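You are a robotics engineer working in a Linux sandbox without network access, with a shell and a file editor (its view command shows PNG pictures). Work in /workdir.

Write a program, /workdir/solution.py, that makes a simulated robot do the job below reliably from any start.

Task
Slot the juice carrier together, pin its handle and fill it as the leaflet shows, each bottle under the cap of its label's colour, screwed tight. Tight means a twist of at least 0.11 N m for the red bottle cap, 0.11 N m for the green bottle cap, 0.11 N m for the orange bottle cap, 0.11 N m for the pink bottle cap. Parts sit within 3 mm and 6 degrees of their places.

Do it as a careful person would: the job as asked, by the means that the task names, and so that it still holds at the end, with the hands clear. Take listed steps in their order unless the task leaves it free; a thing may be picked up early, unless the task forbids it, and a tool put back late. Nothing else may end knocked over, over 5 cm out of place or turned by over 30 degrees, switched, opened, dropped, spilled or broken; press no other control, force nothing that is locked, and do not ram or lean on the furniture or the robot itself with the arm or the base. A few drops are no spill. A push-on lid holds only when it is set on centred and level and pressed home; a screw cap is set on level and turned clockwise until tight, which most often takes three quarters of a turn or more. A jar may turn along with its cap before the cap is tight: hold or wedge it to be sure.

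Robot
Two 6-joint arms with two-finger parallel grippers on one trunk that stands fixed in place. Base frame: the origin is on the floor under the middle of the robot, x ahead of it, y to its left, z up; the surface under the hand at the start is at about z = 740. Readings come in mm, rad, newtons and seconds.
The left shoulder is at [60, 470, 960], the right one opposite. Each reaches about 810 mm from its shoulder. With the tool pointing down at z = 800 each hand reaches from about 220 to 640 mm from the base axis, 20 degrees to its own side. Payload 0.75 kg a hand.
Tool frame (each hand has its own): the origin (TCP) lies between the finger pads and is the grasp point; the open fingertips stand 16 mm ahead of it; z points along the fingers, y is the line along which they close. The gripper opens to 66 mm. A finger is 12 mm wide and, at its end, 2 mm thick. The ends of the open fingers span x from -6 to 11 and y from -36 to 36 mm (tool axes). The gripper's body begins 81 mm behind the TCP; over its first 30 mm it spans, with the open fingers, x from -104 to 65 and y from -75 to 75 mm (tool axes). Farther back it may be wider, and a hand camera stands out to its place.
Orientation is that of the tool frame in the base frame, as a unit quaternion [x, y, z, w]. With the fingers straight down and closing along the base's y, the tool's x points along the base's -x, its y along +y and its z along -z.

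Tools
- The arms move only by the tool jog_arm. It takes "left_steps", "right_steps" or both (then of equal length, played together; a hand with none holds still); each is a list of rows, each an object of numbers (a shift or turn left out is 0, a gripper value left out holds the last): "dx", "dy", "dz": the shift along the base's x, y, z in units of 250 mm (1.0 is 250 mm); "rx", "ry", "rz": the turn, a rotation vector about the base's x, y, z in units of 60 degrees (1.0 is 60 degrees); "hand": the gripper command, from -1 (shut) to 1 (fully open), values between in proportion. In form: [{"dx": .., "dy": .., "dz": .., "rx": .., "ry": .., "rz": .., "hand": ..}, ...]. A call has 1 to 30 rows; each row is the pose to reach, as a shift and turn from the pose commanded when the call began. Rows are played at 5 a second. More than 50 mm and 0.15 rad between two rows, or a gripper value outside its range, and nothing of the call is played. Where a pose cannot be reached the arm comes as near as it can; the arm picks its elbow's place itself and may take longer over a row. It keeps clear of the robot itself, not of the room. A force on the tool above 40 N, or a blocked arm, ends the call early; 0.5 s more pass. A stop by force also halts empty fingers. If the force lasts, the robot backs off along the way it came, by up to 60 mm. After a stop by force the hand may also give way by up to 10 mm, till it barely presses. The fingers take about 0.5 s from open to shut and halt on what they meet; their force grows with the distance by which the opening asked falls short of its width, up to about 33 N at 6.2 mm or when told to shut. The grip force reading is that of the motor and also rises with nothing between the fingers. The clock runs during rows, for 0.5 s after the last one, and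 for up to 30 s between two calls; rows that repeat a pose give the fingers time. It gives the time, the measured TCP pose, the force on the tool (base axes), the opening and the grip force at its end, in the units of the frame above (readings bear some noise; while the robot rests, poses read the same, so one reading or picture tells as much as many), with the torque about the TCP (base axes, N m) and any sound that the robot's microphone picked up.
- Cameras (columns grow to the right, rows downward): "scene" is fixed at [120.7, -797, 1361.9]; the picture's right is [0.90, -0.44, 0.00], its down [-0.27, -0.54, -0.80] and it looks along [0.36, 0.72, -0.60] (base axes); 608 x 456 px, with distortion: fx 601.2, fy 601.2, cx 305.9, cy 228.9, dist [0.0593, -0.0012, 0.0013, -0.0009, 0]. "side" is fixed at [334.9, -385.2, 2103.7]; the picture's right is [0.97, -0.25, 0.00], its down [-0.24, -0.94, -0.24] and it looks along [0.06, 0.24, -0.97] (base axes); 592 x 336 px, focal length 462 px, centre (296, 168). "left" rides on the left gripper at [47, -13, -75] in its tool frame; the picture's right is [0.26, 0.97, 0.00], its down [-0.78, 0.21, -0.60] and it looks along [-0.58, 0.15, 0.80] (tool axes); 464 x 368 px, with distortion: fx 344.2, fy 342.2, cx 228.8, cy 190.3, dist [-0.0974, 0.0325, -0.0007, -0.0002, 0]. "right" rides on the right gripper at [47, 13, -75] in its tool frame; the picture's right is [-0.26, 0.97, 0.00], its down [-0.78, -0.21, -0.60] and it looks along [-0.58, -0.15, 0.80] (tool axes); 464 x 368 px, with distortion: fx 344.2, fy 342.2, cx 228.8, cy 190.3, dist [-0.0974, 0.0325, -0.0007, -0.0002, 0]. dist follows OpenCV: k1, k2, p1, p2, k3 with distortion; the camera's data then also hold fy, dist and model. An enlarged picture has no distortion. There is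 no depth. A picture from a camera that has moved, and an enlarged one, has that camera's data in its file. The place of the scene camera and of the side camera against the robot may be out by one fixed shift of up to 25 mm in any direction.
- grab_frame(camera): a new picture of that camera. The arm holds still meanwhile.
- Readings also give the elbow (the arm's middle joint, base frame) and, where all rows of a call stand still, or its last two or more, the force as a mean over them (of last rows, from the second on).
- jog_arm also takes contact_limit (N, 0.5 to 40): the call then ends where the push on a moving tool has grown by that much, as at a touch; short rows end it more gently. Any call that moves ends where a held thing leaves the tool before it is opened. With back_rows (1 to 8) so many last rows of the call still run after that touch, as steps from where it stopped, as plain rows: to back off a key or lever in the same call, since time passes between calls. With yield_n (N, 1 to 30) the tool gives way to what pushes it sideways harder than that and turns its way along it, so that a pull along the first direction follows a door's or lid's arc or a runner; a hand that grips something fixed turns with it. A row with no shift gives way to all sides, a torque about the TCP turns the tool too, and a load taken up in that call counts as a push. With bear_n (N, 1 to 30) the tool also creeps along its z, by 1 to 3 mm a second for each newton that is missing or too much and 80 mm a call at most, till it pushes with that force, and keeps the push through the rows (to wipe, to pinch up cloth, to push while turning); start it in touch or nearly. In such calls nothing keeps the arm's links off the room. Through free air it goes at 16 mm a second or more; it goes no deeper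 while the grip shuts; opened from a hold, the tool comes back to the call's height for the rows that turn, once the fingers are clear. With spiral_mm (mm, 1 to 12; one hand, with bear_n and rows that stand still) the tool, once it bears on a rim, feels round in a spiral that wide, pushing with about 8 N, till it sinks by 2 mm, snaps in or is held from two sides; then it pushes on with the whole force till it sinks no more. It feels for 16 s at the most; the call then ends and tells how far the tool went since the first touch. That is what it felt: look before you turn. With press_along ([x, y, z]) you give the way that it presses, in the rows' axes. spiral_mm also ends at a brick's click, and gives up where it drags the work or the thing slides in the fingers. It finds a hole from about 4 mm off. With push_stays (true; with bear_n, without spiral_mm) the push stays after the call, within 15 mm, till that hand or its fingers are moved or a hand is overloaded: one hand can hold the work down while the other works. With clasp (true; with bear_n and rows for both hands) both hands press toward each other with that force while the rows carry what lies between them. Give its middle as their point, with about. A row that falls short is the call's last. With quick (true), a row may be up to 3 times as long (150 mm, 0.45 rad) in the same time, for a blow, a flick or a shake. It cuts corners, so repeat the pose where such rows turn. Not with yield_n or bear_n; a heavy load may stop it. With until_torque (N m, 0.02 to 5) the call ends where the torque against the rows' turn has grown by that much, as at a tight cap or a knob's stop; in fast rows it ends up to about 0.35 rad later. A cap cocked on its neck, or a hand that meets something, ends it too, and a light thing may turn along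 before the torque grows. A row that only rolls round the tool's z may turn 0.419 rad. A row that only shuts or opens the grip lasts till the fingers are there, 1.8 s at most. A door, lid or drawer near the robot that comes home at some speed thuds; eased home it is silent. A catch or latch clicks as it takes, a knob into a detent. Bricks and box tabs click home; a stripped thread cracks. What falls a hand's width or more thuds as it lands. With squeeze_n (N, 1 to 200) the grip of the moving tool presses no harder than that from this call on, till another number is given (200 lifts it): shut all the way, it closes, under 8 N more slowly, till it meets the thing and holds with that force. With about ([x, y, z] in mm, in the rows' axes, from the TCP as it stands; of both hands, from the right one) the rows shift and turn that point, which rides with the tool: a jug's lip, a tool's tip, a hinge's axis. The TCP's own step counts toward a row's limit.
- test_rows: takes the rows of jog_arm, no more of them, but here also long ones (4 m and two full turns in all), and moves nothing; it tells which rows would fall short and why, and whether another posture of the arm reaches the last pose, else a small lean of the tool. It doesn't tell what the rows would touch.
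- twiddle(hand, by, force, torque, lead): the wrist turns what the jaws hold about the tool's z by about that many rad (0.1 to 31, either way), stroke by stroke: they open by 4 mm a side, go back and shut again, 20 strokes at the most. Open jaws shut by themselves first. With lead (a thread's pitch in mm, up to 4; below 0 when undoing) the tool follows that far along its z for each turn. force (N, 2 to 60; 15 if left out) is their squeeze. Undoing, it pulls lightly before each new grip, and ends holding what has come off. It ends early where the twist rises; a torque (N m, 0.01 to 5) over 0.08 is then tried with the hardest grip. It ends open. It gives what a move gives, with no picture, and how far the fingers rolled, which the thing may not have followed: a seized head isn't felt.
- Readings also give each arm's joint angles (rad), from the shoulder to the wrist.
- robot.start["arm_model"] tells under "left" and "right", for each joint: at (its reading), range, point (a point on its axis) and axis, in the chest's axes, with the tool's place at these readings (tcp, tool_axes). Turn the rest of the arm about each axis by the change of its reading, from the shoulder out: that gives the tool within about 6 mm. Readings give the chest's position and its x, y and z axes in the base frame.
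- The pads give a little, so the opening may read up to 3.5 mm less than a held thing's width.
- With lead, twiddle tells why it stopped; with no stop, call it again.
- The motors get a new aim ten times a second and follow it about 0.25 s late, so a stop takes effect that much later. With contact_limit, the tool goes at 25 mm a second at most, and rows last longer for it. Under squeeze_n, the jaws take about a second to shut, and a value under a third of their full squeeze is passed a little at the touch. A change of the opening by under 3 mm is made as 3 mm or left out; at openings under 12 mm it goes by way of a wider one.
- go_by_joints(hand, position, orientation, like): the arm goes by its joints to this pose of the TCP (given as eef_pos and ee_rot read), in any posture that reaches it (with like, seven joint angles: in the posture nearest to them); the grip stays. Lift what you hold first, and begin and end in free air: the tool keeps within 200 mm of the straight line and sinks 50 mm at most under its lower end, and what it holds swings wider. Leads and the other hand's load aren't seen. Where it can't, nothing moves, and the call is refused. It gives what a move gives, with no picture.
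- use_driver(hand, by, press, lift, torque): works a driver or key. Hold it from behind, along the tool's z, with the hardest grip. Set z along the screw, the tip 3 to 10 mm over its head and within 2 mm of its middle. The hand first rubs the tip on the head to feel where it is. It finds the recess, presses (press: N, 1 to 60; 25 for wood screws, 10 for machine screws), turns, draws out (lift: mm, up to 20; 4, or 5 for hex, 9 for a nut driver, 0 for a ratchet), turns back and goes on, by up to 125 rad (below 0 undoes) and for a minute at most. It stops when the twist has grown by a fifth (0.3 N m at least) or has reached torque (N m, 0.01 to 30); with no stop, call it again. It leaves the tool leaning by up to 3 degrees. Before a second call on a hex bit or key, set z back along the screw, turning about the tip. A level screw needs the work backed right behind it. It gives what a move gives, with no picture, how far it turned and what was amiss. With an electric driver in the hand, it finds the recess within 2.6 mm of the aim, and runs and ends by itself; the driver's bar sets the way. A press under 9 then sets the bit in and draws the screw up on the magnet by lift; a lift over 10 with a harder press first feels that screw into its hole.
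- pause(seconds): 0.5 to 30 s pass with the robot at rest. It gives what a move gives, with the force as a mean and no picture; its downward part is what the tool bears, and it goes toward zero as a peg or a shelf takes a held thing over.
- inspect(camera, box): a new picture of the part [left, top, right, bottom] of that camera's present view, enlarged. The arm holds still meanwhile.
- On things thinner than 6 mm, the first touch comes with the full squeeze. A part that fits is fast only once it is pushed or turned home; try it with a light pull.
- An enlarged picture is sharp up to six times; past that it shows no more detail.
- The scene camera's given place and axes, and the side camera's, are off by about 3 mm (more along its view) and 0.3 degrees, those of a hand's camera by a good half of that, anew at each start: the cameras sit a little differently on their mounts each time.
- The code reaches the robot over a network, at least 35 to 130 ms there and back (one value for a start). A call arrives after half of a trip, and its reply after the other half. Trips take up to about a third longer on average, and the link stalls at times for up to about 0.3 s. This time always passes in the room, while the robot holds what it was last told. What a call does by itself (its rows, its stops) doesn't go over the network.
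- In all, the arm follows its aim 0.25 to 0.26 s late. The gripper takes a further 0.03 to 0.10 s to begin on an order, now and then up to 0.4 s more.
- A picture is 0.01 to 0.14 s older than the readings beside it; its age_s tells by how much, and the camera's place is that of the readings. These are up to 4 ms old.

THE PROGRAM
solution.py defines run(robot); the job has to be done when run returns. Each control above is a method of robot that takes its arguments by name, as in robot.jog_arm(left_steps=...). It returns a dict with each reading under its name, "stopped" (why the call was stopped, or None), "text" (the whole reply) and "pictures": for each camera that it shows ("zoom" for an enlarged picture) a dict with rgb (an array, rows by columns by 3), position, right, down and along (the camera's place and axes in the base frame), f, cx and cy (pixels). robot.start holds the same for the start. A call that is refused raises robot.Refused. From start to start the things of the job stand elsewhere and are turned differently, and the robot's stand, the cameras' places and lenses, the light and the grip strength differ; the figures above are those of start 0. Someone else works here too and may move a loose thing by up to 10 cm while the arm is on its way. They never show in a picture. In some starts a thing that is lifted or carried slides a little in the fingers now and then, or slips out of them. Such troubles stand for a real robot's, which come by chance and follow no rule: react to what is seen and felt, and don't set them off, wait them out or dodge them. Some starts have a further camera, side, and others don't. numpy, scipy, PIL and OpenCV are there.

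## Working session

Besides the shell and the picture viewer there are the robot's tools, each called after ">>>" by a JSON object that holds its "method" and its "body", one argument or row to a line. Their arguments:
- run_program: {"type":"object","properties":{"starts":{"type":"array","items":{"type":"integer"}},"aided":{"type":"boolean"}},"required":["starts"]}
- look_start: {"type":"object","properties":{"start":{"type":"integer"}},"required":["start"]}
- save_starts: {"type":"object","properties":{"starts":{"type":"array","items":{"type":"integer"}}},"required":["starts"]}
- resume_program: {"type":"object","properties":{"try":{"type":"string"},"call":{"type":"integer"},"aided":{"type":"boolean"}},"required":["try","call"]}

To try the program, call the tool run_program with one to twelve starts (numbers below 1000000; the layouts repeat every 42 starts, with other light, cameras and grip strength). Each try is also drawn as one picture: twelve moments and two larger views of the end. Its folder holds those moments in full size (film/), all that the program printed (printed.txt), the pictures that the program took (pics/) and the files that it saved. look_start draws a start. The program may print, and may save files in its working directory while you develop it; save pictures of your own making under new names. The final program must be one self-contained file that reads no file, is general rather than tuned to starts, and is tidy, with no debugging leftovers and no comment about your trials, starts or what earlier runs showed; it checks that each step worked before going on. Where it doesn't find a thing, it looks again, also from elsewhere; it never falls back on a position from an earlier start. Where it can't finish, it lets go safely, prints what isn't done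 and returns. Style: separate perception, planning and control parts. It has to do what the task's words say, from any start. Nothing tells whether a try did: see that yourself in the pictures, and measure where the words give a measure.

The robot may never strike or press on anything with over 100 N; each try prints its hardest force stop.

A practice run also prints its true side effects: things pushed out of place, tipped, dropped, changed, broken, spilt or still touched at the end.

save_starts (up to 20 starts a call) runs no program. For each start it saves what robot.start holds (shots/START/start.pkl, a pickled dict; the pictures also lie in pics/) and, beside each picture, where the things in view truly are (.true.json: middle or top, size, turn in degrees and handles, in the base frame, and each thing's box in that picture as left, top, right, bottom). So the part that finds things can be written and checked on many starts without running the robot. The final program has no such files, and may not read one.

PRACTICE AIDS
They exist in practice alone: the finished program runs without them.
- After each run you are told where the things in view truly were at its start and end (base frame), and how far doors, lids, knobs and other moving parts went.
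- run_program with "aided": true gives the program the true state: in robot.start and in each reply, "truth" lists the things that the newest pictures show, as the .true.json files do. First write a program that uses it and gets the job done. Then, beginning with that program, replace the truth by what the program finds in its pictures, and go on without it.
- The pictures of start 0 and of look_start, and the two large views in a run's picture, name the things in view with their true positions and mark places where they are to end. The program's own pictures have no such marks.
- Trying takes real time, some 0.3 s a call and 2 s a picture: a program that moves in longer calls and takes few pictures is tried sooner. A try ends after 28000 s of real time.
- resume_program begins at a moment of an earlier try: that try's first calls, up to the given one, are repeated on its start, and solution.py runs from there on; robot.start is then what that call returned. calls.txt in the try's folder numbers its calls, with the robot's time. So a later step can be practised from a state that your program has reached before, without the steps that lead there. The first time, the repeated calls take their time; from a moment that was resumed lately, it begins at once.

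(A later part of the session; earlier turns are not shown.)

```bash
cd /workdir; cat src/g_skills.py
```

```text
from f_control import *
# ======================================================================== skills

IN_HAND_DOUBT = {'cross': spread([2, .4, 2], [1.2, 2.5, .7]), 'side': spread([2, .4, 2], [1.2, 2.5, .7]),
                 'handle': spread([2, .4, 2], [1, 2, .7]), 'pin': spread([1.5, .4, 1.2], [1, 1.5, 1]),
                 'bottle': spread([1.5, .4, 2], [1.2, 3, 0]), 'cap': spread([1.5, .4, 1.5], [2, 3, 0])}
FLOOR_DOUBT = spread([3, 3, 1.2], [.2, .2, 2])
# How things may sit in the carrier: the twists to try, and the doubt that is then left.
SEATS = {'board': ([0, 0, steps(14, 2) + 8, 0, steps(.09, .03), 0], spread(2, 2)),
         'pin': ([steps(12, 1.5), 0, 0, steps(.3, .1), 0, 0], spread([2, .3, .3], [8, 1, .7])),
         'bottle': ([steps(4, 2), steps(4, 2), 0, 0, 0, 0], spread([2, 2, .7], 0)),
         'cap': ([steps(8, 2), steps(8, 2), steps(4, 2), 0, 0, 0], spread([2.5, 2.5, 1.5], [2, 2, 0])),
         'upright': ([steps(8, 2), steps(8, 2), 0, 0, 0, 0], spread([2.5, 2.5, .3], 0))}
INTERLOCKED = 19.0      # how far a board may stand proud for its notches to guide it the rest of the way
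RUN_DOWN = 600 * DEG    # the turn that takes a cap down its thread with some to spare
TIGHT = .11             # N m that a cap has to take
WRING = .28             # N m at which a stroke is ended
SQUASH = .7             # how far a pressed cap and the fingertips give


class Worker:
    """Both arms and the cameras at work on a scene."""

    def __init__(self, robot):
        self.link, self.calibration = Link(robot), Calibration()
        self.arms = {side: Arm(self.link, side, self.calibration) for side in SIDES}
        self.eyes = Eyes(self.link, self.arms, self.calibration)
        self.scene = None
        self.busy = None            # the arm that is over the table

    @property
    def chains(self):
        return self.calibration.chains

    def busy_with(self, thing):
        """The arm that holds a thing, if any."""
        return next((arm for arm in self.arms.values() if arm.held is thing), None)

    def obstacles(self, arm):
        if self.scene:
            return self.scene.solids([arm.held])
        leaflet = SHAPES['leaflet'].hulls[0].corners * [1, 3, 1]
        return [block((150, 900), (-700, 700), (TABLE, TABLE + 145), 50), Hull.round(apply(flat(575, 0), leaflet), 50)]

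    # -------------------------------------------------------------------- travel

    def go(self, arm, q):
        """Takes an arm to joint angles by a clear way, once the other one is at rest."""
        if self.busy not in (None, arm):
            self.retire()
        parts = gripper(arm.width) + ([h.moved(arm.in_hand) for h in arm.held.shape.hulls] if arm.held else [])
        if not np.isfinite(q).all():
            raise Trouble('a pose is out of reach')
        corners = plan_route(arm.chain, arm.q, q, parts, self.obstacles(arm), arm.rest)
        if corners is None:
            raise Trouble('there is no clear way for the hand')
        self.busy = arm
        stopped = corners and arm.travel(corners, 28 if arm.held else 42)
        if stopped:
            raise Trouble(f'the {arm.side} arm was stopped on its way: {stopped}')
        self.resume(arm)

    def hover(self, arm, T, opening):
        """Takes the open hand to a pose."""
        if self.busy not in (None, arm):
            self.retire()
        near = self.busy and clearance(gripper(max(opening, arm.width)), arm.T, self.obstacles(arm)) < 4
        if not near:
            arm.grip(opening)
        self.go(arm, arm.chain.solve(T))
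        if near:
            arm.grip(opening)

    def retire(self):
        """Folds the arm that is over the table back to its rest."""
        if self.busy:
            self.go(self.busy, self.busy.rest)
            self.busy = None

    def draw_back(self, arm, distance=APPROACH):
        """Pulls the empty hand back along its fingers, as far as the arm's reach allows."""
        start = arm.chain.tool(arm.target)
        for back, up in ((distance, 0), (distance * .7, 0), (distance * .3, distance * .5), (0, distance * .6)):
            T = shift(Z * up) @ start @ shift(0, 0, -back)
            if np.isfinite(arm.chain.solve(T)).all():
                arm.glide(between(start, T, .3), 4, free=False)
                arm.glide(T, 12, free=False)
                break
        self.resume(arm)

    def resume(self, arm):
        """Gets an arm that has been stopped back in step with the robot's aim, once it is in free air."""
        if not arm.in_step and not arm.held and clearance(gripper(arm.width), arm.T, self.obstacles(arm)) > 8:
            arm.jump(arm.q)
            note('resumed', DEV['t'], arm.miss(arm.chain.tool(arm.target)))  #dbg

    # -------------------------------------------------------------------- looking closely

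    def views_of(self, arm, points, but=(), margin=12):
        return [self.eyes.snap(arm.side)] + self.eyes.close_ups(points, self.scene.screens(but), margin)

    def sight(self, arm, thing):
        """Looks at a thing from where the hand is; gives its pose as this arm sees it, or None."""
        others = self.scene.screens([thing])
        views = self.views_of(arm, thing.points(), [thing])
        fit = locate(views, thing, others)
        colour = colour_at(views, thing, fit.T, others) if thing.loose else 1
        dump(self, f'sight {thing}', views, [fit], [thing.T], colour=colour)  #dbg
        return fit.T if fit.match > MATCH[thing.kind] and colour > .3 else None

    def sight_load(self, arm, host, goal):
        """Looks at the held thing and the host that it is to go into; gives the host's pose as this arm sees it."""
        thing, carrier = arm.held, host and self.scene.carrier
        T = arm.T @ arm.in_hand
        views = self.views_of(arm, np.vstack([thing.points(T), thing.points(goal)]), [thing, host])
        others = self.scene.screens([thing, carrier])

        def fitted(T, at):
            fits = [Fit(thing.shape, T, IN_HAND_DOUBT[thing.kind])]
            if carrier:
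                fits.append(Fit(carrier.shape, at, spread([2.5, 2.5, 1.2], [.3, .3, 1.2])))
            align(views, fits, others, 4)
            return fits

        fits = fitted(T, carrier and carrier.T)
        if fits[0].match < .88 or carrier and fits[1].match < MATCH['floor'] + .15:
            pads = apply(inv(arm.in_hand), [PAD, 0, TIP - 6])
            slid = seek(views, thing.shape, T, [steps(8, 2), 0, steps(10, 2), 0, steps(.3, .04), 0],
                        self.scene.screens([thing]), pads)
            again = fitted(slid, carrier and locate(views, carrier, others + thing.hulls(slid)).T)
            note('again', *[f.match for f in fits + again], untwist(inv(T) @ again[0].T))  #dbg
            fits = [b if b.match > a.match + .06 else a for a, b in zip(fits, again)]
        dump(self, f'load {thing}', views, fits, [T] + ([carrier.T] if host else []))  #dbg
        if fits[0].match < .4:
            raise Trouble(f'the {thing} is not where it was in the hand')
        arm.in_hand = inv(arm.T) @ fits[0].T
        if not host:
            return None
        if fits[1].match < MATCH['floor'] - .05:
            raise Missing(carrier)
        seen = fits[1].T @ inv(carrier.T) @ host.T
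        self.scene.move_carrier(levelled(carrier, fits[1].T))
        if host is not carrier:
            fits[1] = Fit(host.shape, seen, spread([1.5, 1.5, 1], [.6, .6, 0]))
            align(views, fits, self.scene.screens([thing, host]), 3)
            dump(self, f'host {host}', views, fits[1:], [seen])  #dbg
            seen = fits[1].T if fits[1].count > 25 and fits[1].match > MATCH[host.kind] else seen
            host.T = levelled(host, seen)
        return seen

    def seating(self, arm, thing, upright=False):
        """Looks how a thing sits in the carrier, or only where it stands if it is known to be upright.

        Gives the carrier's pose as this arm sees it, and the thing's pose against the carrier.
        """
        carrier = self.scene.carrier
        views = self.views_of(arm, thing.points(), [thing], 60 if upright else 12)
        others = self.scene.screens([thing, carrier])
        base = locate(views, carrier, others + thing.hulls())
        if base.match < MATCH['floor'] - .05:
            dump(self, f'no carrier {thing}', views, [base], [carrier.T])  #dbg
            raise Missing(carrier)
        axes, doubt = SEATS['upright' if upright else 'board' if thing.kind in BOARDS else thing.kind]
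        if upright:
            base = Fit(SHAPES['empty'], flat(*base.T[:2, 3], yaw_of(base.T), base.T[2, 3]), FLOOR_DOUBT)

        def fitted(T):
            pair = [Fit(thing.shape, T, doubt), copy.copy(base)]
            align(views, pair, others, 2.5)
            return pair

        expected = base.T @ (thing.bound_for if thing.kind in BOARDS else inv(carrier.T) @ thing.T)
        sought = seek(views, thing.shape, expected, axes, others + [h.moved(base.T) for h in carrier.shape.hulls])
        fit, base = max(map(fitted, [sought, expected][:1 + (thing.kind in BOARDS)]), key=lambda pair: pair[0].match)
        dump(self, f'seat {thing}', views, [fit, base], [thing.T, carrier.T])  #dbg
        self.scene.move_carrier(levelled(carrier, base.T))
        if fit.match < MATCH[thing.kind] - .1 or thing.kind == 'cap' and not shows_top(views, thing, fit.T, others):
            raise Missing(thing)
        T = carrier.T @ inv(base.T) @ fit.T
        thing.T = levelled(thing, T) if upright else T
        return base.T, inv(base.T) @ fit.T

    # -------------------------------------------------------------------- taking and putting

    def close_in(self, arm, T):
        """Brings the open fingers down their own axis to a pose."""
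        for back in (28, 16, 8, 3, 0):
            there = T @ shift(0, 0, -back)
            arm.glide(there, 6 if back > 10 else 3)
            if back == 16:
                arm.settle(there, 1.0, 2, T[:3, 2])
            if (there[:3, 3] - arm.T[:3, 3]) @ T[:3, 2] > (9 if back > 16 else 5):
                arm.glide(T @ shift(0, 0, -APPROACH), free=False)
                raise Trouble('the fingers met something on their way in')
        arm.settle(T, .9, 2)
        note('close_in miss', arm.miss(T) @ T[:3, :3])  #dbg

    def take(self, thing, plan):
        """Picks a thing up; False if it is no longer where it was."""
        arm = self.arms[plan.side]

        def tool(T, lean):
            return T @ plan.likeness @ leant(thing.kind, plan.grip, lean)

        self.hover(arm, tool(thing.T, plan.lean) @ shift(0, 0, -APPROACH), plan.opening)
        seen = self.sight(arm, thing)
        if seen is None:
            return False
        thing.T, thing.lost_at = resting(thing, seen), None
        self.close_in(arm, tool(seen, plan.lean))
        if plan.lean.any() and thing.kind in BOARDS:
            arm.glide(tool(seen, plan.lean / 4), 5, opening=10)
        arm.grip(0)
        note('width', arm.width)  #dbg
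        off = untwist(plan.grip @ inv(arm.T) @ seen @ plan.likeness)
        thing.T = thing.T @ plan.likeness
        if not arm.holds(span_of(thing.kind, plan.grip)):
            raise Missing(thing)
        closing = np.abs(plan.grip[:3, 1])
        arm.held, arm.in_hand = thing, inv(plan.grip) @ twist(off * np.r_[1 - closing, closing])
        start = arm.chain.tool(arm.target)
        arm.glide(shift(Z * 12) @ start, 3, free=False)
        arm.glide(shift(Z * 25) @ start, 7)
        return True

    def advance(self, arm, way, mouth, stop, circle=0.0, stray=np.inf):
        """Moves the held thing along its way till it is there or held up; gives the distance that is left.

        It may go in circles through the mouth, so as to find it, and may stop where it is pushed astray.
        """
        outward = unit(way(1)[:3, 3] - way(0)[:3, 3])

        def left():
            return arm.miss(way(0)) @ outward

        def held_up():
            lag, aside = left() - distance, np.linalg.norm(arm.miss(way(left())))
            return lag > 7 or lag > 4 and before - left() < 2 or aside > stray and distance < mouth - 2

        distance = before = left()
        while distance > stop and not held_up():
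            before = left()
            if circle and distance < mouth + 2.5:
                side = unit(np.cross(outward, Z if abs(outward[2]) < .7 else X))
                turns = [circle * min(1, k / 3, (22 - k) / 3) * rot(outward * k * .9) @ side for k in range(1, 23)]
                tools = [shift(off) @ way(d) for off, d in zip(turns, np.linspace(mouth, mouth - 5, len(turns)))]
                arm.follow(arm.chain.solve(np.array(tools)), False, exact=True)
                distance, circle = mouth - 5, 0
            else:
                distance = max(distance - (3 if distance > mouth - 11 else 5), stop)
                arm.glide(way(distance), 2, free=distance > mouth + 1.5)
            if distance > mouth - 6 or distance <= stop or left() - distance > 2: note('   adv', distance, left(), arm.miss(way(left())))  #dbg
        return left()

    def press(self, arm, force):
        """Pushes down with a force that grows and eases off again."""
        for share in (.5, 1, 0):
            arm.follow([arm.target] * 2, False, -Z * force * share)

    def put(self, plan, berth, host):
        """Brings the held thing into its berth, which rides with a host or else is on the table."""
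        arm = self.arms[plan.side]
        thing = arm.held
        place = inv(host.T) @ plan.goal if host else None
        goal = plan.goal

        def way(distance):
            return goal @ berth.offset(distance) @ plan.turn @ inv(arm.in_hand)

        def look():
            nonlocal goal
            seen = self.sight_load(arm, host, goal)
            goal = seen @ place if host else goal

        def interlock():
            """Works a board's notches down; drawn far back, a board that has jammed would take others along."""
            for _ in range(4):
                look()
                arm.settle(way(berth.throat), 1.0, 2, Z)
                if self.advance(arm, way, berth.throat, plan.short, stray=4.2) < max(plan.short + 4.5, INTERLOCKED):
                    return True
                note('jam')  #dbg
                arm.glide(way(berth.throat), 2, free=False)
            return False

        def enter(attempt):
            if host or attempt:
                arm.glide(way(berth.mouth + 6), 5)
                look()
            arm.glide(way(berth.mouth + 4), 4)
            arm.settle(way(berth.mouth + 4), .7, 3, unit(way(1)[:3, 3] - way(0)[:3, 3]))
            pinning = host and thing.kind == 'pin'
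            circle = min(attempt + pinning, 2) * 1.3 if host else 0
            left = self.advance(arm, way, berth.mouth, max(plan.short, berth.throat), circle)
            if berth.throat and left < berth.throat + 7 and interlock():
                return True
            if pinning:
                look()
                left = -(inv(goal) @ arm.T @ arm.in_hand)[0, 3] - PIN_CAUGHT
                note('pin off', (inv(goal) @ arm.T @ arm.in_hand)[:3, 3])  #dbg
            if left > plan.short + 4.5:
                arm.glide(way(berth.mouth + 8), 4, free=False)
            return left <= plan.short + 4.5

        self.go(arm, arm.chain.solve(way(berth.distances[-1])))
        try:
            look()
            if not any(enter(attempt) for attempt in range(5)):
                raise Trouble(f'the {thing} does not go in')
        except Trouble:
            if arm.held:
                arm.glide(way(berth.distances[-1]), 4, free=False)
            raise
        if not plan.short and thing.kind != 'pin':
            self.press(arm, 4)
        thing.T = goal @ plan.turn if host else levelled(thing, arm.T @ arm.in_hand)

    def put_back(self, arm):
        """Returns the held thing to where it was taken from."""
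        home = arm.held.T @ inv(arm.in_hand)
        self.go(arm, arm.chain.solve(shift(Z * 25) @ home))
        arm.settle(shift(Z * 20) @ home)
        self.advance(arm, lambda height: shift(Z * height) @ home, 14, 0)
        self.let_go(arm)

    def let_go(self, arm):
        arm.grip(arm.span + 6)
        arm.held = None
        self.draw_back(arm)

    def get_clear(self, keep=False):
        """Brings the working hand out of whatever it was at; what it holds, it keeps or puts back."""
        arm = self.busy
        if arm and arm.held and not keep:
            self.put_back(arm)
        elif arm and not arm.held:
            if arm.width > arm.opening + 1.5:
                arm.grip(arm.width + 7)
            if clearance(gripper(arm.width), arm.T, self.obstacles(arm)) < 15:
                self.draw_back(arm)
        self.retire()

    # -------------------------------------------------------------------- pushing, squeezing, turning

    def tap(self, arm, path):
        """Presses a board down with the shut fingertips."""
        self.hover(arm, path[0], 0)
        arm.glide(path[1], 6)
        self.advance(arm, lambda distance: shift(0, 0, distance) @ path[2], 3, -12)
        self.press(arm, 8)
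        arm.glide(path[0], 6, free=False)

    def squeeze(self, arm, pin, place, choice, above):
        """Pushes a pin home between the fingers, the far one on the back of the fork.

        The fingertips keep above the pin's axis, so as to let its end out; gives how far above they had best be.
        """
        def tool(span, height):
            return carrier @ squeezing(place, choice, FORK_Y - span / 2, height)

        carrier = self.scene.carrier.T
        self.hover(arm, tool(59, APPROACH), 66)
        carrier, at = self.seating(arm, pin)
        span = FORK_Y - at[1, 3] + PIN_HEAD / 2
        note('span', span)  #dbg
        through = PIN_HEAD + PIN_SHAFT
        if span > through + 3:
            self.close_in(arm, tool(span, -2))
            arm.glide(tool(through, -2), 2, free=False, opening=through - 5, squeeze_n=30)
            arm.grip(through - 5, 30)
            note('squeezed', arm.width)  #dbg
            arm.grip(arm.width + 9)
        else:
            arm.grip(through + 9)
            self.close_in(arm, tool(through - 4, above))
        for _ in range(2):
            arm.glide(tool(through - 4, above), 3)
            arm.settle(tool(through - 4, above), .8, 2)
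            arm.grip(PIN_SPAN - 7, 30)
            excess = arm.width - PIN_SPAN
            note('squeezed', arm.width, above, arm.miss(tool(through - 4, above)))  #dbg
            arm.grip(through + 7)
            above += 1.2 * np.sign(excess) * (abs(excess) > 1.6)
            if excess < 1.6:
                break
        self.draw_back(arm)
        pin.T = self.scene.carrier.T @ place @ rolled(place, PIN_ROLL)
        return above

    def roll(self, arm, pin, place, path):
        """Takes a pin by its head, rolls it square and moves it right home; the path is given against the carrier."""
        self.hover(arm, self.scene.carrier.T @ path[0], 24)
        carrier, at = self.seating(arm, pin)
        grip = inv(place @ rolled(place, PIN_ROLL)) @ path[2]
        off = untwist(inv(place) @ at)
        roll = np.clip(off[3] * np.sign(place[0, 3]), 8 * DEG, 28 * DEG)
        note('roll', off)  #dbg
        self.close_in(arm, carrier @ place @ shift(np.clip(off[0], -4, 0), 0, 0) @ rolled(place, roll) @ grip)
        arm.grip(0)
        note('width', arm.width)  #dbg
        arm.glide(carrier @ place @ grip, 8, free=False)
        arm.grip(20)
        self.draw_back(arm)
        pin.T = self.scene.carrier.T @ place

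    def swing(self, arm, axis, grip, start, end, step=7 * DEG, **options):
        """Carries a grip round an upright axis from one yaw to another."""
        yaws = np.linspace(start, end, int(abs(end - start) / step) + 2)
        tools = np.array([flat(*axis[:2], yaw, axis[2]) @ grip for yaw in np.r_[yaws, end]])
        return arm.follow(arm.chain.solve(tools), **options)

    def grip_cap(self, arm):
        arm.grip(0)
        if not arm.holds(THICKNESS['cap']):
            raise Trouble('the fingers missed the cap')

    def run_down(self, arm, plan, axis, turn):
        """Turns a cap by its rim, stroke by stroke, pressing the bottle on its floor."""
        start, end, lowest = plan.start, plan.start - plan.sweep, axis[2] - 3.5
        self.close_in(arm, flat(*axis[:2], (start + end) / 2, axis[2]) @ plan.rim)
        for stroke in range(round(turn / plan.sweep)):
            self.swing(arm, axis, plan.rim, end if stroke else (start + end) / 2, start)
            self.grip_cap(arm)
            self.swing(arm, axis, plan.rim, start, end, free=False, push=-Z * 9)
            arm.follow([arm.target] * 2, False)
            arm.grip(RIM_OPENING)
            axis = np.r_[axis[:2], max(axis[2] - THREAD * plan.sweep, lowest)]
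            spy_cap(self, arm, f'rim {stroke}')  #dbg
        self.swing(arm, axis, plan.rim, end, (start + end) / 2)
        self.draw_back(arm)

    def nudge(self, arm, plan, axis, goal):
        """Lifts a bottle a little by its cap, which is at an axis, and sets it down with its foot at a goal."""
        tool = flat(*axis[:2], plan.start - plan.sweep / 2, axis[2]) @ plan.rim
        self.close_in(arm, tool)
        self.grip_cap(arm)
        foot = axis - Z * CAP_DOWN
        arm.in_hand = shift(apply(inv(arm.T), foot) * [1, 0, 1])
        arm.held = Thing('cap', shift(foot))
        there = pose(tool[:3, :3], np.r_[goal[:2], foot[2]]) @ inv(arm.in_hand)
        try:
            arm.glide(shift(Z * 10) @ tool, 3, free=False)
            arm.glide(shift(Z * 10) @ there, 3)
            arm.glide(shift(Z * 2) @ there, 2)
            arm.settle(shift(Z * 2) @ there, .7, 2, Z)
            arm.settle(shift(Z * 2) @ there, 1.1, 4, Z, 3)
            note('nudge miss', arm.miss(shift(Z * 2) @ there), 'by', goal[:2] - axis[:2])  #dbg
        except Missing:
            raise Trouble('the bottle slipped out of the fingers') from None
        finally:
            arm.held = None
            arm.grip(RIM_OPENING)
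        self.draw_back(arm)
        spy_cap(self, arm, 'nudged')  #dbg

    def wring(self, arm, plan, grip, axis, push):
        """One stroke with the fingertips pressed on a cap's top, which pins the bottle to its floor.

        Gives the height of the cap, the twist (N m) that the wrist met, and how far the hand was drawn back.
        """
        sweep = min(plan.sweep, 36 * DEG)
        start = plan.start - (plan.sweep - sweep) / 2

        def tool(yaw, up=0):
            return flat(*axis[:2], yaw, axis[2] + up) @ grip

        arm.glide(tool(start + 5 * DEG, 7), 12)
        arm.glide(tool(start, 4), 4)
        arm.settle(tool(start, 4), .8, 2, Z)
        idle = arm.twist
        arm.glide(tool(start), 2, free=False)
        if arm.follow([arm.target] * 7, False, np.outer([.2, .4, .6, .8, .9, 1, 1], push)):
            return self.draw_back(arm, 30)
        height = axis[2] + arm.miss(tool(start))[2]
        stopped = self.swing(arm, axis, grip, start, start - sweep, 3 * DEG, free=False, push=push, exact=True,
                             until_torque=WRING)
        met = WRING if stopped and 'torque' in stopped else idle - arm.twist
        yaw = yaw_of(arm.T @ inv(grip))
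        drawn = -arm.miss(tool(yaw)) @ rot(Z * yaw)[:, 0]
        note('   wring', height, idle, met, stopped and stopped[:50], 'drawn', drawn, arm.miss(tool(yaw)), np.array(self.link.readings[arm.side + '_ft_force']))  #dbg
        arm.glide(tool(yaw, 7), 2.5, free=False)
        return height, met, drawn

    def tighten(self, arm, plan, bottle, cap, towards):
        """Wrings a cap till it sinks no more and resists.

        A hand that is drawn back or forth bears more on one fingertip, and is rocked so as to even that out.
        """
        arm.grip(TOP_OPENING)
        force, rock, level, heights, twists = 18.0, .8 * DEG, None, [], []
        for _ in range(14):
            seen = self.sight(arm, cap)
            if seen is None:
                raise Trouble(f'the {cap} is not to be seen on its bottle')
            cap.T[:2, 3] = bottle.T[:2, 3] = seen[:2, 3]
            level = level or seen[2, 3]
            result = self.wring(arm, plan, rocked(plan.top, rock), np.r_[seen[:2, 3], level], (.2 * towards - Z) * force)
            spy_cap(self, arm, f'top {force} {level:.1f} rock {rock / DEG:.1f}')  #dbg
            if result is None:
                force -= .7
                continue
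            height, met, drawn = result
            heights.append(height)
            twists.append(met)
            level += np.clip(height + SQUASH - level, -1.5, 1.5)
            rock = np.clip(rock + np.clip(.2 * drawn, -1.2, 1.2) * DEG, -3 * DEG, 4 * DEG)
            steady = len(heights) > 3 and np.mean(heights[-4:-2]) - np.mean(heights[-2:]) < .3
            if steady and np.sort(twists[-8:])[-2] > TIGHT + (.05 if len(twists) < 8 else 0):
                return self.draw_back(arm, 30)
        raise Trouble(f'the {cap} does not get tight')

    def drag(self, plan):
        """Slides the carrier over the table, with its weight eased; False if it is not where it should be."""
        arm, carrier = self.arms[plan.side], self.scene.carrier
        self.hover(arm, carrier.T @ plan.grip @ shift(0, 0, -APPROACH), plan.opening)
        seen = self.sight(arm, carrier)
        if seen is None:
            return False
        self.close_in(arm, seen @ plan.grip)
        arm.grip(0)
        note('width', arm.width)  #dbg
        hold = inv(levelled(carrier, seen)) @ arm.T

        def reached():
            return levelled(carrier, arm.T @ inv(hold))

        site = aim = plan.sites[-1]
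        eased = shift(2 * Z)
        stopped = arm.follow(arm.chain.solve(eased @ np.concatenate([plan.sites, [site]]) @ hold), False)
        for _ in range(2):
            note('drag', stopped, untwist(inv(site @ hold) @ arm.T))  #dbg
            aim = aim @ inv(reached()) @ site
            if stopped or alike(reached(), site, 3, 2) or not alike(aim, site, 20, 10) \
                    or not np.isfinite(arm.chain.solve(eased @ aim @ hold)).all():
                break
            stopped = arm.glide(eased @ aim @ hold, 4, free=False)
        arm.glide(reached() @ hold, 3, free=False)
        self.press(arm, 4)
        note('dragged', stopped, untwist(inv(site @ hold) @ arm.T))  #dbg
        self.scene.move_carrier(reached())
        arm.grip(plan.opening)
        self.draw_back(arm)
        seen = self.sight(arm, carrier)
        if seen is not None:
            self.scene.move_carrier(levelled(carrier, seen))
        return seen is not None
```

```bash
cd /workdir; cat src/f_control.py; cat src/z_dev.py
```

```text
from e_plan import *
# ======================================================================== control


class Trouble(Exception):
    """A step did not work out."""


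class OutOfReach(Trouble):
    """A step cannot be done where the carrier stands."""


class Missing(Trouble):
    """A thing is not where it should be."""

    def __init__(self, thing):
        super().__init__(f'the {thing} is not where it should be')
        self.thing = thing


class Link:
    """The robot and its latest readings."""

    def __init__(self, robot):
        self.robot, self.readings = robot, robot.start

    def ask(self, name, **arguments):
        try:
            return getattr(self.robot, name)(**arguments)
        except self.robot.Refused as refusal:
            raise Trouble(f'the robot refused {name}: {refusal}') from None

    def call(self, name, **arguments):
        self.readings = self.ask(name, **arguments)
        return self.readings

    def picture(self, camera, box=None):
        if box is None:
            return self.ask('grab_frame', camera=camera)['pictures'][camera]
        return self.ask('inspect', camera=camera, box=box)['pictures']['zoom']


class Arm:
    """Moves one arm.  Each joint's command leads its target by what sag and friction take away."""

    SAG = np.array([0, 2.6, 2.2, 11, 8, 0]) * 1e-3              # rad per N m of weight
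    PLAY = np.array([1.5, 0, 0, 2.5, 3, 3]) * 1e-3              # rad lost to friction
    PLAY_GAIN = np.array([0, 1.8, 1.7, 2, 2, 0]) * 1e-3         # and more of it per N m of weight
    SOFTNESS = np.array([4, 5.8, 5.8, 24, 13, 40]) * 1e-3       # rad per N m of load
    FINEST = np.array([.6, .7, .8, 1.5, 1.5, 3]) * 1e-3         # smaller moves are left out
    TRIFLE = np.array([2, 4, 4, 0, 0, 0]) * 1e-3                # smaller moves back are left to other joints

    def __init__(self, link, side, calibration):
        self.link, self.side, self.calibration = link, side, calibration
        self.learnt, self.heading, self.bias = np.zeros((2, 6)), np.zeros(6), np.zeros(6)
        self.target = self.aim = self.rest = self.q
        self.sent = NOMINAL[side].tool(self.aim)
        self.in_step = False                # whether the robot's own aim is known exactly
        self.held, self.in_hand, self.opening = None, None, self.width

    @property
    def chain(self):
        return self.calibration.chains[self.side]

    @property
    def q(self):
        return NOMINAL[self.side].joints_read(self.link.readings, self.side)

    @property
    def T(self):
        return self.chain.tool(self.q)

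    @property
    def width(self):
        return self.link.readings[self.side + '_gripper_width']

    @property
    def twist(self):
        """The moment about the tool's z, friction and all."""
        return self.link.readings[self.side + '_moment'] @ self.T[:3, 2]

    @property
    def span(self):
        """The width of what the fingers hold."""
        return span_of(self.held.kind, inv(self.in_hand))

    def holds(self, span):
        """Whether the shut fingers are as far apart as a thing of that width keeps them."""
        return abs(self.width - span + 1) < 3.5

    def lead(self, q):
        weight = self.chain.weight(q)
        learnt = self.learnt.mean(0) + self.heading * (self.learnt[1] - self.learnt[0]) / 2
        return self.bias - self.SAG * weight + self.heading * (self.PLAY + self.PLAY_GAIN * np.abs(weight)) + learnt

    def jump(self, q):
        """Goes through free air by the robot's own planning, after which its aim is known."""
        aim = q - self.SAG * self.chain.weight(q) + self.learnt.mean(0)
        T = NOMINAL[self.side].tool(aim)
        self.link.call('go_by_joints', hand=self.side, position=T[:3, 3].tolist(),
                       orientation=Rotation.from_matrix(T[:3, :3]).as_quat().tolist(), like=np.insert(q, 2, 0).tolist())
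        self.heading, self.bias = np.zeros(6), np.zeros(6)
        self.target, self.aim, self.sent, self.in_step = q, aim, T, True

    def send(self, poses, opening=None, **options):
        """Plays commanded poses; returns why the robot stopped, if it did."""
        path = []
        for A, B in zip([self.sent] + poses, poses):
            count = int(max(gap(A, B) / 48, np.linalg.norm(untwist(inv(A) @ B)[3:]) / .145)) + 1
            path += [between(A, B, (k + 1) / count) for k in range(count)]
        hand = {} if opening is None else {'hand': float(np.clip(opening / 33 - 1, -1, 1))}
        self.opening = self.opening if opening is None else opening
        for first in range(0, len(path), 30):
            rows = [np.r_[(T[:3, 3] - self.sent[:3, 3]) / 250, rotvec(T[:3, :3] @ self.sent[:3, :3].T) / (60 * DEG)]
                    for T in path[first:first + 30]]
            rows = [dict(zip(('dx', 'dy', 'dz', 'rx', 'ry', 'rz'), row.tolist()), **hand) for row in rows]
            reply = self.link.call('jog_arm', **{self.side + '_steps': rows}, **options)
            self.sent = path[first + len(rows) - 1]
            if reply['stopped']:
                self.target = self.aim = self.q
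                self.sent, self.in_step = NOMINAL[self.side].tool(self.aim), False
                self.heading, self.bias = np.zeros(6), .85 * self.SAG * self.chain.weight(self.aim)
            if self.held and opening is None and not self.holds(self.span):
                lost, self.held = self.held, None
                raise Missing(lost)
            if reply['stopped']:
                return reply['stopped']
        return None

    @property
    def focus(self):
        """The point that matters most, against the tool: the fingertips, or the leading end of what they hold."""
        if not self.held:
            return shift(PAD, 0, TIP - 6)
        return self.in_hand @ shift((PIN_HEAD / 2 + PIN_SHAFT) * (self.held.kind == 'pin'), 0, 0)

    def miss(self, T):
        """How far the focus is from where a tool pose would have it."""
        return (self.T @ self.focus - T @ self.focus)[:3, 3]

    def sparing(self, at, q):
        """Joint angles that do for q without turning a heavy joint back by a trifle, which it does badly."""
        change, frozen = q - at, np.zeros(6, bool)
        for _ in range(3):
            stuck = (change * self.heading < 0) & (np.abs(change) < self.TRIFLE)
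            if not stuck.any():
                break
            frozen |= stuck
            J = self.chain.jacobian(q, (self.chain.tool(q) @ self.focus)[:3, 3]) * np.repeat([1, 70], 3)[:, None]
            change = np.zeros(6)
            change[~frozen] = np.linalg.lstsq(J[:, ~frozen], J @ (q - at), rcond=None)[0]
        return at + change

    def follow(self, joints, free=True, push=0.0, exact=False, **options):
        """Goes through joint angles.  In free air the arm learns from where it ends; in touch it may push."""
        if not np.isfinite(joints).all():
            raise Trouble('a pose is out of reach')
        start = at = self.q if free else self.target
        poses = []
        for q, force in zip(joints, np.zeros((len(joints), 3)) + push):
            q = q if exact else self.sparing(at, q)
            moves = np.abs(q - at) > self.FINEST
            at, self.heading = np.where(moves, q, at), np.where(moves, np.sign(q - at), self.heading)
            self.aim = np.where(moves, q + self.lead(q), self.aim)
            load = self.chain.jacobian(q)[:3].T @ force / 1000
            poses.append(NOMINAL[self.side].tool(self.aim + self.SOFTNESS * load))
        self.target = at
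        stopped = self.send(poses, **options)
        if free and not stopped:
            q = self.q
            miss = self.aim - q - self.lead(q)
            share = np.where((q - start) * self.heading > .0015, .7, miss * self.heading > 0)
            self.learnt[(self.heading > 0).astype(int), np.arange(6)] += share * miss
            self.learnt = self.learnt.clip(-.02, .02)
        return stopped

    def travel(self, corners, step):
        """Goes along straight lines in joint space and slows down towards the end."""
        line = [self.q]
        for q in corners:
            line += list(joint_line(self.chain, line[-1], q, step))
        ending = [line[-1] + share * (line[-2] - line[-1]) for share in (.45, .15, 0, 0)]
        return self.follow(line[1:-1] + ending)

    def glide(self, T, step=10.0, free=True, **options):
        """Goes along a straight line to a tool pose."""
        start = self.T if free else self.chain.tool(self.target)
        count = int(max(gap(start, T), 200 * np.linalg.norm(untwist(inv(start) @ T)[3:])) / step) + 1
        poses = np.array([between(start, T, min(k / count, 1)) for k in range(1, count + 2)])
        return self.follow(self.chain.solve(poses), free, **options)

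    def settle(self, T, tolerance=.7, tries=3, across=None, degrees=.9):
        """Corrects the pose till the focus is within a tolerance, or only across a direction."""
        for _ in range(tries):
            miss = self.miss(T) if across is None else np.cross(self.miss(T), across)
            if np.linalg.norm(miss) < tolerance and np.linalg.norm(untwist(inv(T) @ self.T)[3:]) < degrees * DEG:
                break
            self.glide(T)

    def grip(self, opening, squeeze=200):
        return self.send([self.sent] * 3, opening, squeeze_n=squeeze)


class Eyes:
    """Takes pictures and works out where their cameras were and what of the robot they show."""

    def __init__(self, link, arms, calibration):
        self.link, self.arms, self.calibration = link, arms, calibration
        self.wide = {camera: View(picture, camera) for camera, picture in link.readings['pictures'].items()
                     if camera in ('scene', 'side')}

    def posture(self):
        return {side: (arm.q, arm.width) for side, arm in self.arms.items()}

    def place(self, view):
        view.T = self.calibration.camera_pose(view.camera, view.given, view.joints)
        view.doubt = spread(0, 0) if view.camera in SIDES else spread(1.2, .05)
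        view.blockers = []
        for side, (q, width) in view.posture.items():
            chain = self.calibration.chains[side]
            if side == view.camera:
                view.blockers += [finger.moved(chain.tool(q)).grown(1) for finger in fingers(width)]
            else:
                view.blockers += [hull.grown(1.5) for hull in arm_solids(chain, q, width)]
        return view

    def snap(self, camera, box=None):
        view = View(self.link.picture(camera, box), camera, self.arms[camera].q if camera in SIDES else None)
        view.posture = self.posture()
        if camera in self.wide:
            if box is None:
                self.wide[camera] = view
            view.white = self.wide[camera].balance()
        return self.place(view)

    def overview(self):
        return [self.snap(camera) for camera in list(self.wide)]

    def close_ups(self, points, others=(), margin=12.0):
        """Enlarged pictures of points, from each fixed camera that sees a fair part of them."""
        views = []
        for camera, wide in self.wide.items():
            wide.posture = self.posture()
            if self.place(wide).sees(points, others).mean() > .15:
                pixels = wide.pixels(points)
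                low, high = pixels.min(0), pixels.max(0)
                half = (high - low) / 2 + margin * wide.scale(points.mean(0))
                half = wide.size * np.clip((half / wide.size).max(), 1 / 12, .5)
                middle = np.clip((low + high) / 2, half, wide.size - half)
                views.append(self.snap(camera, [int(v) for v in np.r_[middle - half, middle + half]]))
        return views
from h_job import *
import pickle,sys,types,time,io,base64,zlib,traceback
np.set_printoptions(precision=1,suppress=True,linewidth=250)
NOSIDE=0
DEV={'n':0,'k':0,'t':0,'truth':{}}
def fmt(a):
    if isinstance(a,np.ndarray) and a.shape==(6,): return '[%.1f %.1f %.1f | %.1f %.1f %.1f]'%(*a[:3],*(a[3:]/DEG))
    if isinstance(a,(float,np.floating)): return '%.2f'%a
    if isinstance(a,tuple): return '('+' '.join(map(fmt,a))+')'
    return str(a)
def mem():
    import resource
def note(*a): log(*map(fmt,a))
def log(*a,**k):
    with open('log.txt','a') as f: print(*a,file=f)
def dump(job,tag,views,fits,before,**kw):
    DEV['k']+=1;ims=[]
    note('#%d c%d'%(DEV['k'],DEV['n']),tag,'+'.join(v.camera for v in views),*[x for f,b in zip(fits,before) for x in ('m%.2f/%d'%(f.match,f.count),untwist(inv(b)@f.T),'sd',np.sqrt(np.diag(f.covariance))[:3])],*[x for k,v in kw.items() for x in (k,v)])
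    for v in views:
        im=np.ascontiguousarray(v.rgb[:,:,::-1]);im=cv2.resize(im,None,fx=640/im.shape[1],fy=640/im.shape[1],interpolation=cv2.INTER_CUBIC);k=640/v.rgb.shape[1];im=(255*(im/255)**.75).astype(np.uint8)
        for i,f in enumerate(fits):
            m=v.marks(f.shape,f.T,[h.moved(g.T) for g in fits if g is not f for h in g.shape.hulls])
            for u in v.pixels(apply(f.T,m[:,:3])): cv2.circle(im,tuple(np.round((u+.5)*k-.5).astype(int).tolist()),1,[(0,255,0),(255,255,0),(255,0,255)][i%3],-1)
        ims.append(np.pad(im,((0,max(0,510-len(im))),(0,0),(0,0)))[:510])
    cv2.imwrite('d%03d.jpg'%DEV['k'],np.hstack(ims),[1,88])
FRUIT={'red':'pomegranate','green':'apple','orange':'orange juice','pink':'raspberry'}
def spy_cap(job,arm,tag):
    if not DEV['truth']: return
    if 'rim' in tag or 'nudged' in tag: return
    if 'view' not in tag: job.link.picture('scene')
    tr=lambda name: ([v for k,v in DEV['truth'].items() if name in k]+[None])[0]
    c,b,f=tr(DEV['colour']+' bottle cap'),tr(FRUIT[DEV['colour']]),tr('floor');C=flat(*f['centre'][:2],f['yaw']*DEG)
    o=apply(inv(C),b['centre'])[:2];o=np.abs(o)-26
    note('  TRUE',tag,'| off',o,'byaw',b['yaw'],b['tilt'],*(('cap z',c['centre'][2],c['tilt'],'yaw',c['yaw'],'rel',wrap(c['yaw']-b['yaw'],360)) if c else ()))
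def audit(job):
    if not DEV['truth']: return
    job.link.picture('side' if 'side' in DEV['cams'] else 'scene');L=DEV['last'];f=DEV['truth']['carrier floor']
    F=flat(*f['centre'][:2],f['yaw']*DEG)
    if job.scene and abs(yaw_of(inv(F)@job.scene.carrier.T))>2: F=F@spin(Z*np.pi)
    P={'cross board':[(T,21) for T in CROSS_PLACES],'side board':[(T,25) for T in SIDE_PLACES],'handle board':[(HANDLE_PLACE,69)],'locking pin':[(T@shift(13.5,0,0),0) for T in PIN_PLACES]}
    out=[]
    for t in L:
        ps=P.get(t['name']) or [(CELLS[c],47.75) for c in CELLS if FRUIT[c] in t['name']] or [(CELLS[c],CAP_DOWN+7.5) for c in CELLS if t['name']==c+' bottle cap']
        if not ps: continue
        o=min((apply(inv(F),t['centre'])-T[:3,3]-Z*z for T,z in ps),key=np.linalg.norm)
        if np.linalg.norm(o)<25: out.append('%s%s %s y%d t%s'%('!!'*int(np.linalg.norm(o)>3),t['name'][:9],o,0 if 'bottle' in t['name'] else wrap(t['yaw']-f['yaw'],90),t['tilt']))
    log('AUDIT',' | '.join(out))
class Spy:
    def __init__(s,r): s.r=r;s.start=r.start;s.Refused=r.Refused
    def __getattr__(s,name):
        def call(**kw):
            DEV['n']+=1;r=getattr(s.r,name)(**kw);DEV['t']=r.get('time_s',DEV['t'])
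            if name not in('grab_frame','inspect'):
                extra=[l for l in r['text'].split('\n') if l and not l.startswith(('left_','right_','chest','time_s','left joints','right joints','stops so'))]
                if extra or r['stopped']: log('   !c%d'%DEV['n'],name,r['stopped'],extra)
            for t in r.get('truth') or []: DEV['truth'][t['name']]=t
            if r.get('truth'): DEV['last']=r['truth']
            return r
        return call
class Pk(pickle.Pickler):
    def persistent_id(s,o):
        if isinstance(o,type) and globals().get(o.__name__) is o: return ('g',o.__name__)
        if isinstance(o,Spy): return ('r',)
        for k,v in SHAPES.items():
            if o is v: return ('s',k)
    def reducer_override(s,o):
        if type(o).__name__ in('View',):
            d=dict(o.__dict__,_directions=None,_hsv=None,_colours={},image=None,blockers=[]);return object.__new__,(type(o),),d
        return NotImplemented
class Un(pickle.Unpickler):
    def persistent_load(s,p): return globals()[p[1]] if p[0]=='g' else SHAPES[p[1]] if p[0]=='s' else DEV['spy']
def save(job,k):
    r=job.link.readings;job.link.readings={a:b for a,b in r.items() if a not in('pictures','arm_model')}
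    f=io.BytesIO();Pk(f).dump((job,k,DEV['n'],DEV['k']));open('ck%02d.bin'%k,'wb').write(zlib.compress(f.getvalue()));job.link.readings=r
def restore(b,spy=None):
    DEV['spy']=spy;r=Un(io.BytesIO(zlib.decompress(b))).load();job=r[0];job.__dict__.setdefault('tours',2)
    for a in job.arms.values(): a.__dict__.setdefault('opening',a.width)
    for t in job.scene.things if job.scene else []: t.__dict__.setdefault('home',t.T);t.__dict__.setdefault('bound_for',None);t.__dict__.setdefault('lost_at',None)
    return r
def run(robot):
    spy=Spy(robot);first=0;DEV['cams']=['side','scene'] if CHECKPOINT else list(robot.start['pictures'])
    if not CHECKPOINT and NOSIDE and int(abs(robot.start['left_eef_pos'][0])*10)%NOSIDE==0:
        spy.start=dict(robot.start,pictures={k:v for k,v in robot.start['pictures'].items() if k!='side'});log('NO SIDE CAMERA');print('side camera ignored')
    if CHECKPOINT: job,first,DEV['n'],DEV['k']=restore(base64.b64decode(CHECKPOINT),spy);job.scene.__dict__.setdefault('right',-420)
    else: job=Job(spy)
    t0=time.time()
    if 'experiment' in globals(): return experiment(job)
    for k,(description,step,*arguments) in enumerate(job.steps()):
        if k<first: continue
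        if k>=LAST: break
        if k>first: save(job,k)
        log('== step',k,description,'call',DEV['n'],'t',DEV['t'],'real %.0f'%(time.time()-t0),mem(),flush=True)
        try: job.carry_out(step,*arguments)
        except Exception as e:
            log(traceback.format_exc());print('FAILED',description,traceback.format_exc().split('\n')[-2]);save(job,99)
            if not isinstance(e,Trouble) or step not in(job.tighten_cap,job.centre_bottle,job.check_pins,job.check_bottles): break
        if k in(11,28,31):
            try: audit(job)
            except Exception: log(traceback.format_exc())
    else: k+=1
    save(job,k if k==LAST or k==len(job.steps()) else 98);print('== end call',DEV['n'],'t',DEV['t'],'real %.0f'%(time.time()-t0),mem())
```

```bash
cd /workdir; awk '/== step 17/,0' runs/042_start55/log.txt | cut -c1-260 | head -70; ls runs/042_start55 | tail -30
```

```text
== step 17 screwing the orange cap on call 778 t 1157.3 real 1199 peak MB 368 now 310 cpu 135
#73 c782 seat orange bottle right+scene m0.91/155 [-0.2 1.5 1.1 | 0.3 0.1 -0.4] sd [0.1 0.1 0.5] m0.93/1413 [0.6 0.5 0.6 | 0.1 -0.3 -0.4] sd [0.1 0.1 0.3]
MISFIT orange bottle [0.5 0.1 0.6 | -0.0 -0.0 0.0]
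plan orange cap (right 1.79 12.00 46 0.00 [])
#74 c787 sight orange cap right m0.88/58 [0.2 1.6 0.7 | 0.0 0.0 0.0] sd [0.2 0.2 0.8] colour 0.90
close_in miss [-1.3  1.1  1.1]
width 29.40
#75 c802 load orange cap right m1.00/43 [0.2 -0.1 0.2 | 0.7 2.7 -0.0] sd [0.2 0.2 0.6] m0.97/304 [-0.9 0.4 -0.1 | -0.0 -0.0 0.1] sd [0.1 0.1 0.3]
#76 c802 host orange bottle right m0.93/29 [-0.2 0.7 0.0 | -0.1 -0.0 -0.0] sd [0.8 0.8 0.9]
#77 c804 load orange cap right m1.00/43 [-0.0 0.0 0.1 | 0.3 0.2 0.0] sd [0.2 0.2 0.6] m0.97/349 [0.1 0.5 -0.1 | 0.1 -0.0 0.0] sd [0.1 0.1 0.3]
#78 c804 host orange bottle right m0.95/75 [0.8 -0.8 0.0 | -0.0 -0.1 0.0] sd [0.2 0.3 1. ]
   adv 12.39 12.38 [0.  0.5 0. ]
   adv 9.39 12.52 [0.  0.5 0. ]
   adv 6.39 8.70 [0.8 1.2 0. ]
   adv 3.39 4.58 [-0.2  0.2 -0. ]
   adv 0.39 3.78 [-0.4 -0.2 -0. ]
   adv 0.00 3.78 [-0.4 -0.2 -0. ]
#79 c823 seat orange cap right m0.94/36 [1.6 -1.8 5.6 | 0.3 -0.1 -0.1] sd [0.5 0.5 0.8] m0.97/491 [-0.2 -0.4 -0.7 | 0.1 -0.1 -0.1] sd [0.1 0.1 0.2]
top colour 1.00
cap at [-1.5 -2.3  8.9] 0.27 strokes right 3.04 22.00 35.00
  TRUE view | off [ 1.4 -2.9] byaw -29.00 0 cap z 853.00 0 yaw -176.00 rel -147.00
close_in miss [2.4 0.7 1.3]
#80 c922 seat orange cap right m0.86/36 [-3.3 -1.9 1.8 | 0.4 -0.0 -0.1] sd [0.5 0.5 0.9] m0.92/523 [0.3 -0.3 -0.5 | 0.0 -0.2 -0.0] sd [0.1 0.1 0.2]
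top colour 1.00
cap at [-3.5  1.3 11.2] 0.49 strokes right 3.10 22.00 35.00
  TRUE view | off [1.1 0.2] byaw -50.00 0 cap z 849.00 0 yaw 5.00 rel 55.00
TROUBLE 0 Trouble('the orange cap does not screw down') 922 (carry_out) (fit_cap)
#81 c925 relocate floor scene+scene m0.00/0 [-0.1 -1.1 0.0 | 0.0 0.0 -0.1] sd [0. 0. 0.] sure 0.87
#82 c928 seat orange cap right m0.67/36 [-2.5 -3.0 1.3 | 0.3 -0.1 0.1] sd [0.5 0.5 1.1] m0.95/531 [-0.1 1.6 -0.2 | 0.0 -0.0 0.1] sd [0.1 0.1 0.3]
top colour 1.00
cap at [-6.3  2.2 12.7] 0.82 strokes right 2.71 22.00 45.00
  TRUE view | off [1.1 0.2] byaw -50.00 0 cap z 849.00 0 yaw 5.00 rel 55.00
close_in miss [-0.6  0.2 -0.5]
#83 c1005 seat orange cap right m0.78/36 [4.6 -0.8 2.2 | 0.4 -0.1 -0.0] sd [0.5 0.5 0.9] m0.89/526 [-0.4 -0.2 -0.2 | 0.1 -0.2 -0.0] sd [0.1 0.1 0.2]
top colour 1.00
cap at [-6.4 -1.9 15.2] 1.17 strokes right 2.57 22.00 50.00
  TRUE view | off [ 4.3 -3.7] byaw 92.00 0 cap z 849.00 0 yaw 139.00 rel 47.00
TROUBLE 1 Trouble('the orange cap does not screw down') 1005 (carry_out) (fit_cap)
#84 c1008 relocate floor scene+scene m0.00/0 [-0.0 -1.3 0.0 | 0.0 0.0 -0.1] sd [0. 0. 0.] sure 0.86
#85 c1011 seat orange cap right m0.81/36 [-0.4 -0.4 -0.1 | 0.5 -0.0 0.1] sd [0.5 0.5 0.9] m0.88/572 [0.3 1.1 -0.5 | 0.1 -0.2 0.1] sd [0.1 0.1 0.2]
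top colour 1.00
cap at [-6.6 -2.3 15.7] 1.51 strokes right 3.03 22.00 35.00
  TRUE view | off [ 4.3 -3.7] byaw 92.00 0 cap z 849.00 0 yaw 139.00 rel 47.00
close_in miss [ 0.2  0.5 -0.3]
TROUBLE 2 Trouble('the fingers missed the cap') 1025 (run_down) (grip_cap)
#86 c1030 relocate floor scene+scene m0.00/0 [0.0 -1.1 0.0 | 0.0 0.0 -0.1] sd [0. 0. 0.] sure 0.88
#87 c1033 seat orange cap right m0.72/36 [-1.7 4.4 2.1 | 0.2 -0.2 0.0] sd [0.5 0.5 1. ] m0.92/573 [-0.1 1.4 -0.2 | 0.1 -0.1 0.0] sd [0.1 0.1 0.2]
top colour 1.00
cap at [-2.  -1.6 18.1] 1.80 strokes right 3.05 22.00 35.00
  TRUE view | off [-1.8 -3.2] byaw 53.00 0 cap z 849.00 0 yaw 101.00 rel 48.00
close_in miss [0.3 0.3 0.8]
TROUBLE 3 Trouble('the fingers missed the cap') 1040 (run_down) (grip_cap)
#88 c1045 relocate floor scene+scene m0.00/0 [0.1 -1.3 0.0 | 0.0 0.0 -0.0] sd [0. 0. 0.] sure 0.88
#89 c1048 seat orange cap right m0.78/36 [-1.1 -0.3 0.5 | 0.4 0.0 0.1] sd [0.5 0.5 0.9] m0.92/597 [-0.3 1.5 -0.3 | 0.1 0.0 0.1] sd [0.1 0.1 0.2]
top colour 1.00
cap at [-2.  -1.7 18.7] 2.18 strokes right 3.02 22.00 35.00
  TRUE view | off [-1.8 -3.2] byaw 53.00 0 cap z 849.00 0 yaw 101.00 rel 48.00
close_in miss [0.3 0.1 0.8]
TROUBLE 4 Trouble('the fingers missed the cap') 1059 (run_down) (grip_cap)
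Traceback (most recent call last):
  File "solution.py", line 3280, in run
    try: job.carry_out(step,*arguments)
         ~~~~~~~~~~~~~^^^^^^^^^^^^^^^^^
  File "solution.py", line 2735, in carry_out
    raise trouble
  File "solution.py", line 2731, in carry_out
    return step(*arguments)
  File "solution.py", line 3136, in fit_cap
    self.run_down(arm, plan, seen[:3, 3], RUN_DOWN)
    ~~~~~~~~~~~~~^^^^^^^^^^^^^^^^^^^^^^^^^^^^^^^^^^
d066.jpg
d067.jpg
d068.jpg
d069.jpg
d070.jpg
d071.jpg
d072.jpg
d073.jpg
d074.jpg
d075.jpg
d076.jpg
d077.jpg
d078.jpg
d079.jpg
d080.jpg
d081.jpg
d082.jpg
d083.jpg
d084.jpg
d085.jpg
d086.jpg
d087.jpg
d088.jpg
d089.jpg
film
film.png
log.txt
pics
printed.txt
solution.py
```

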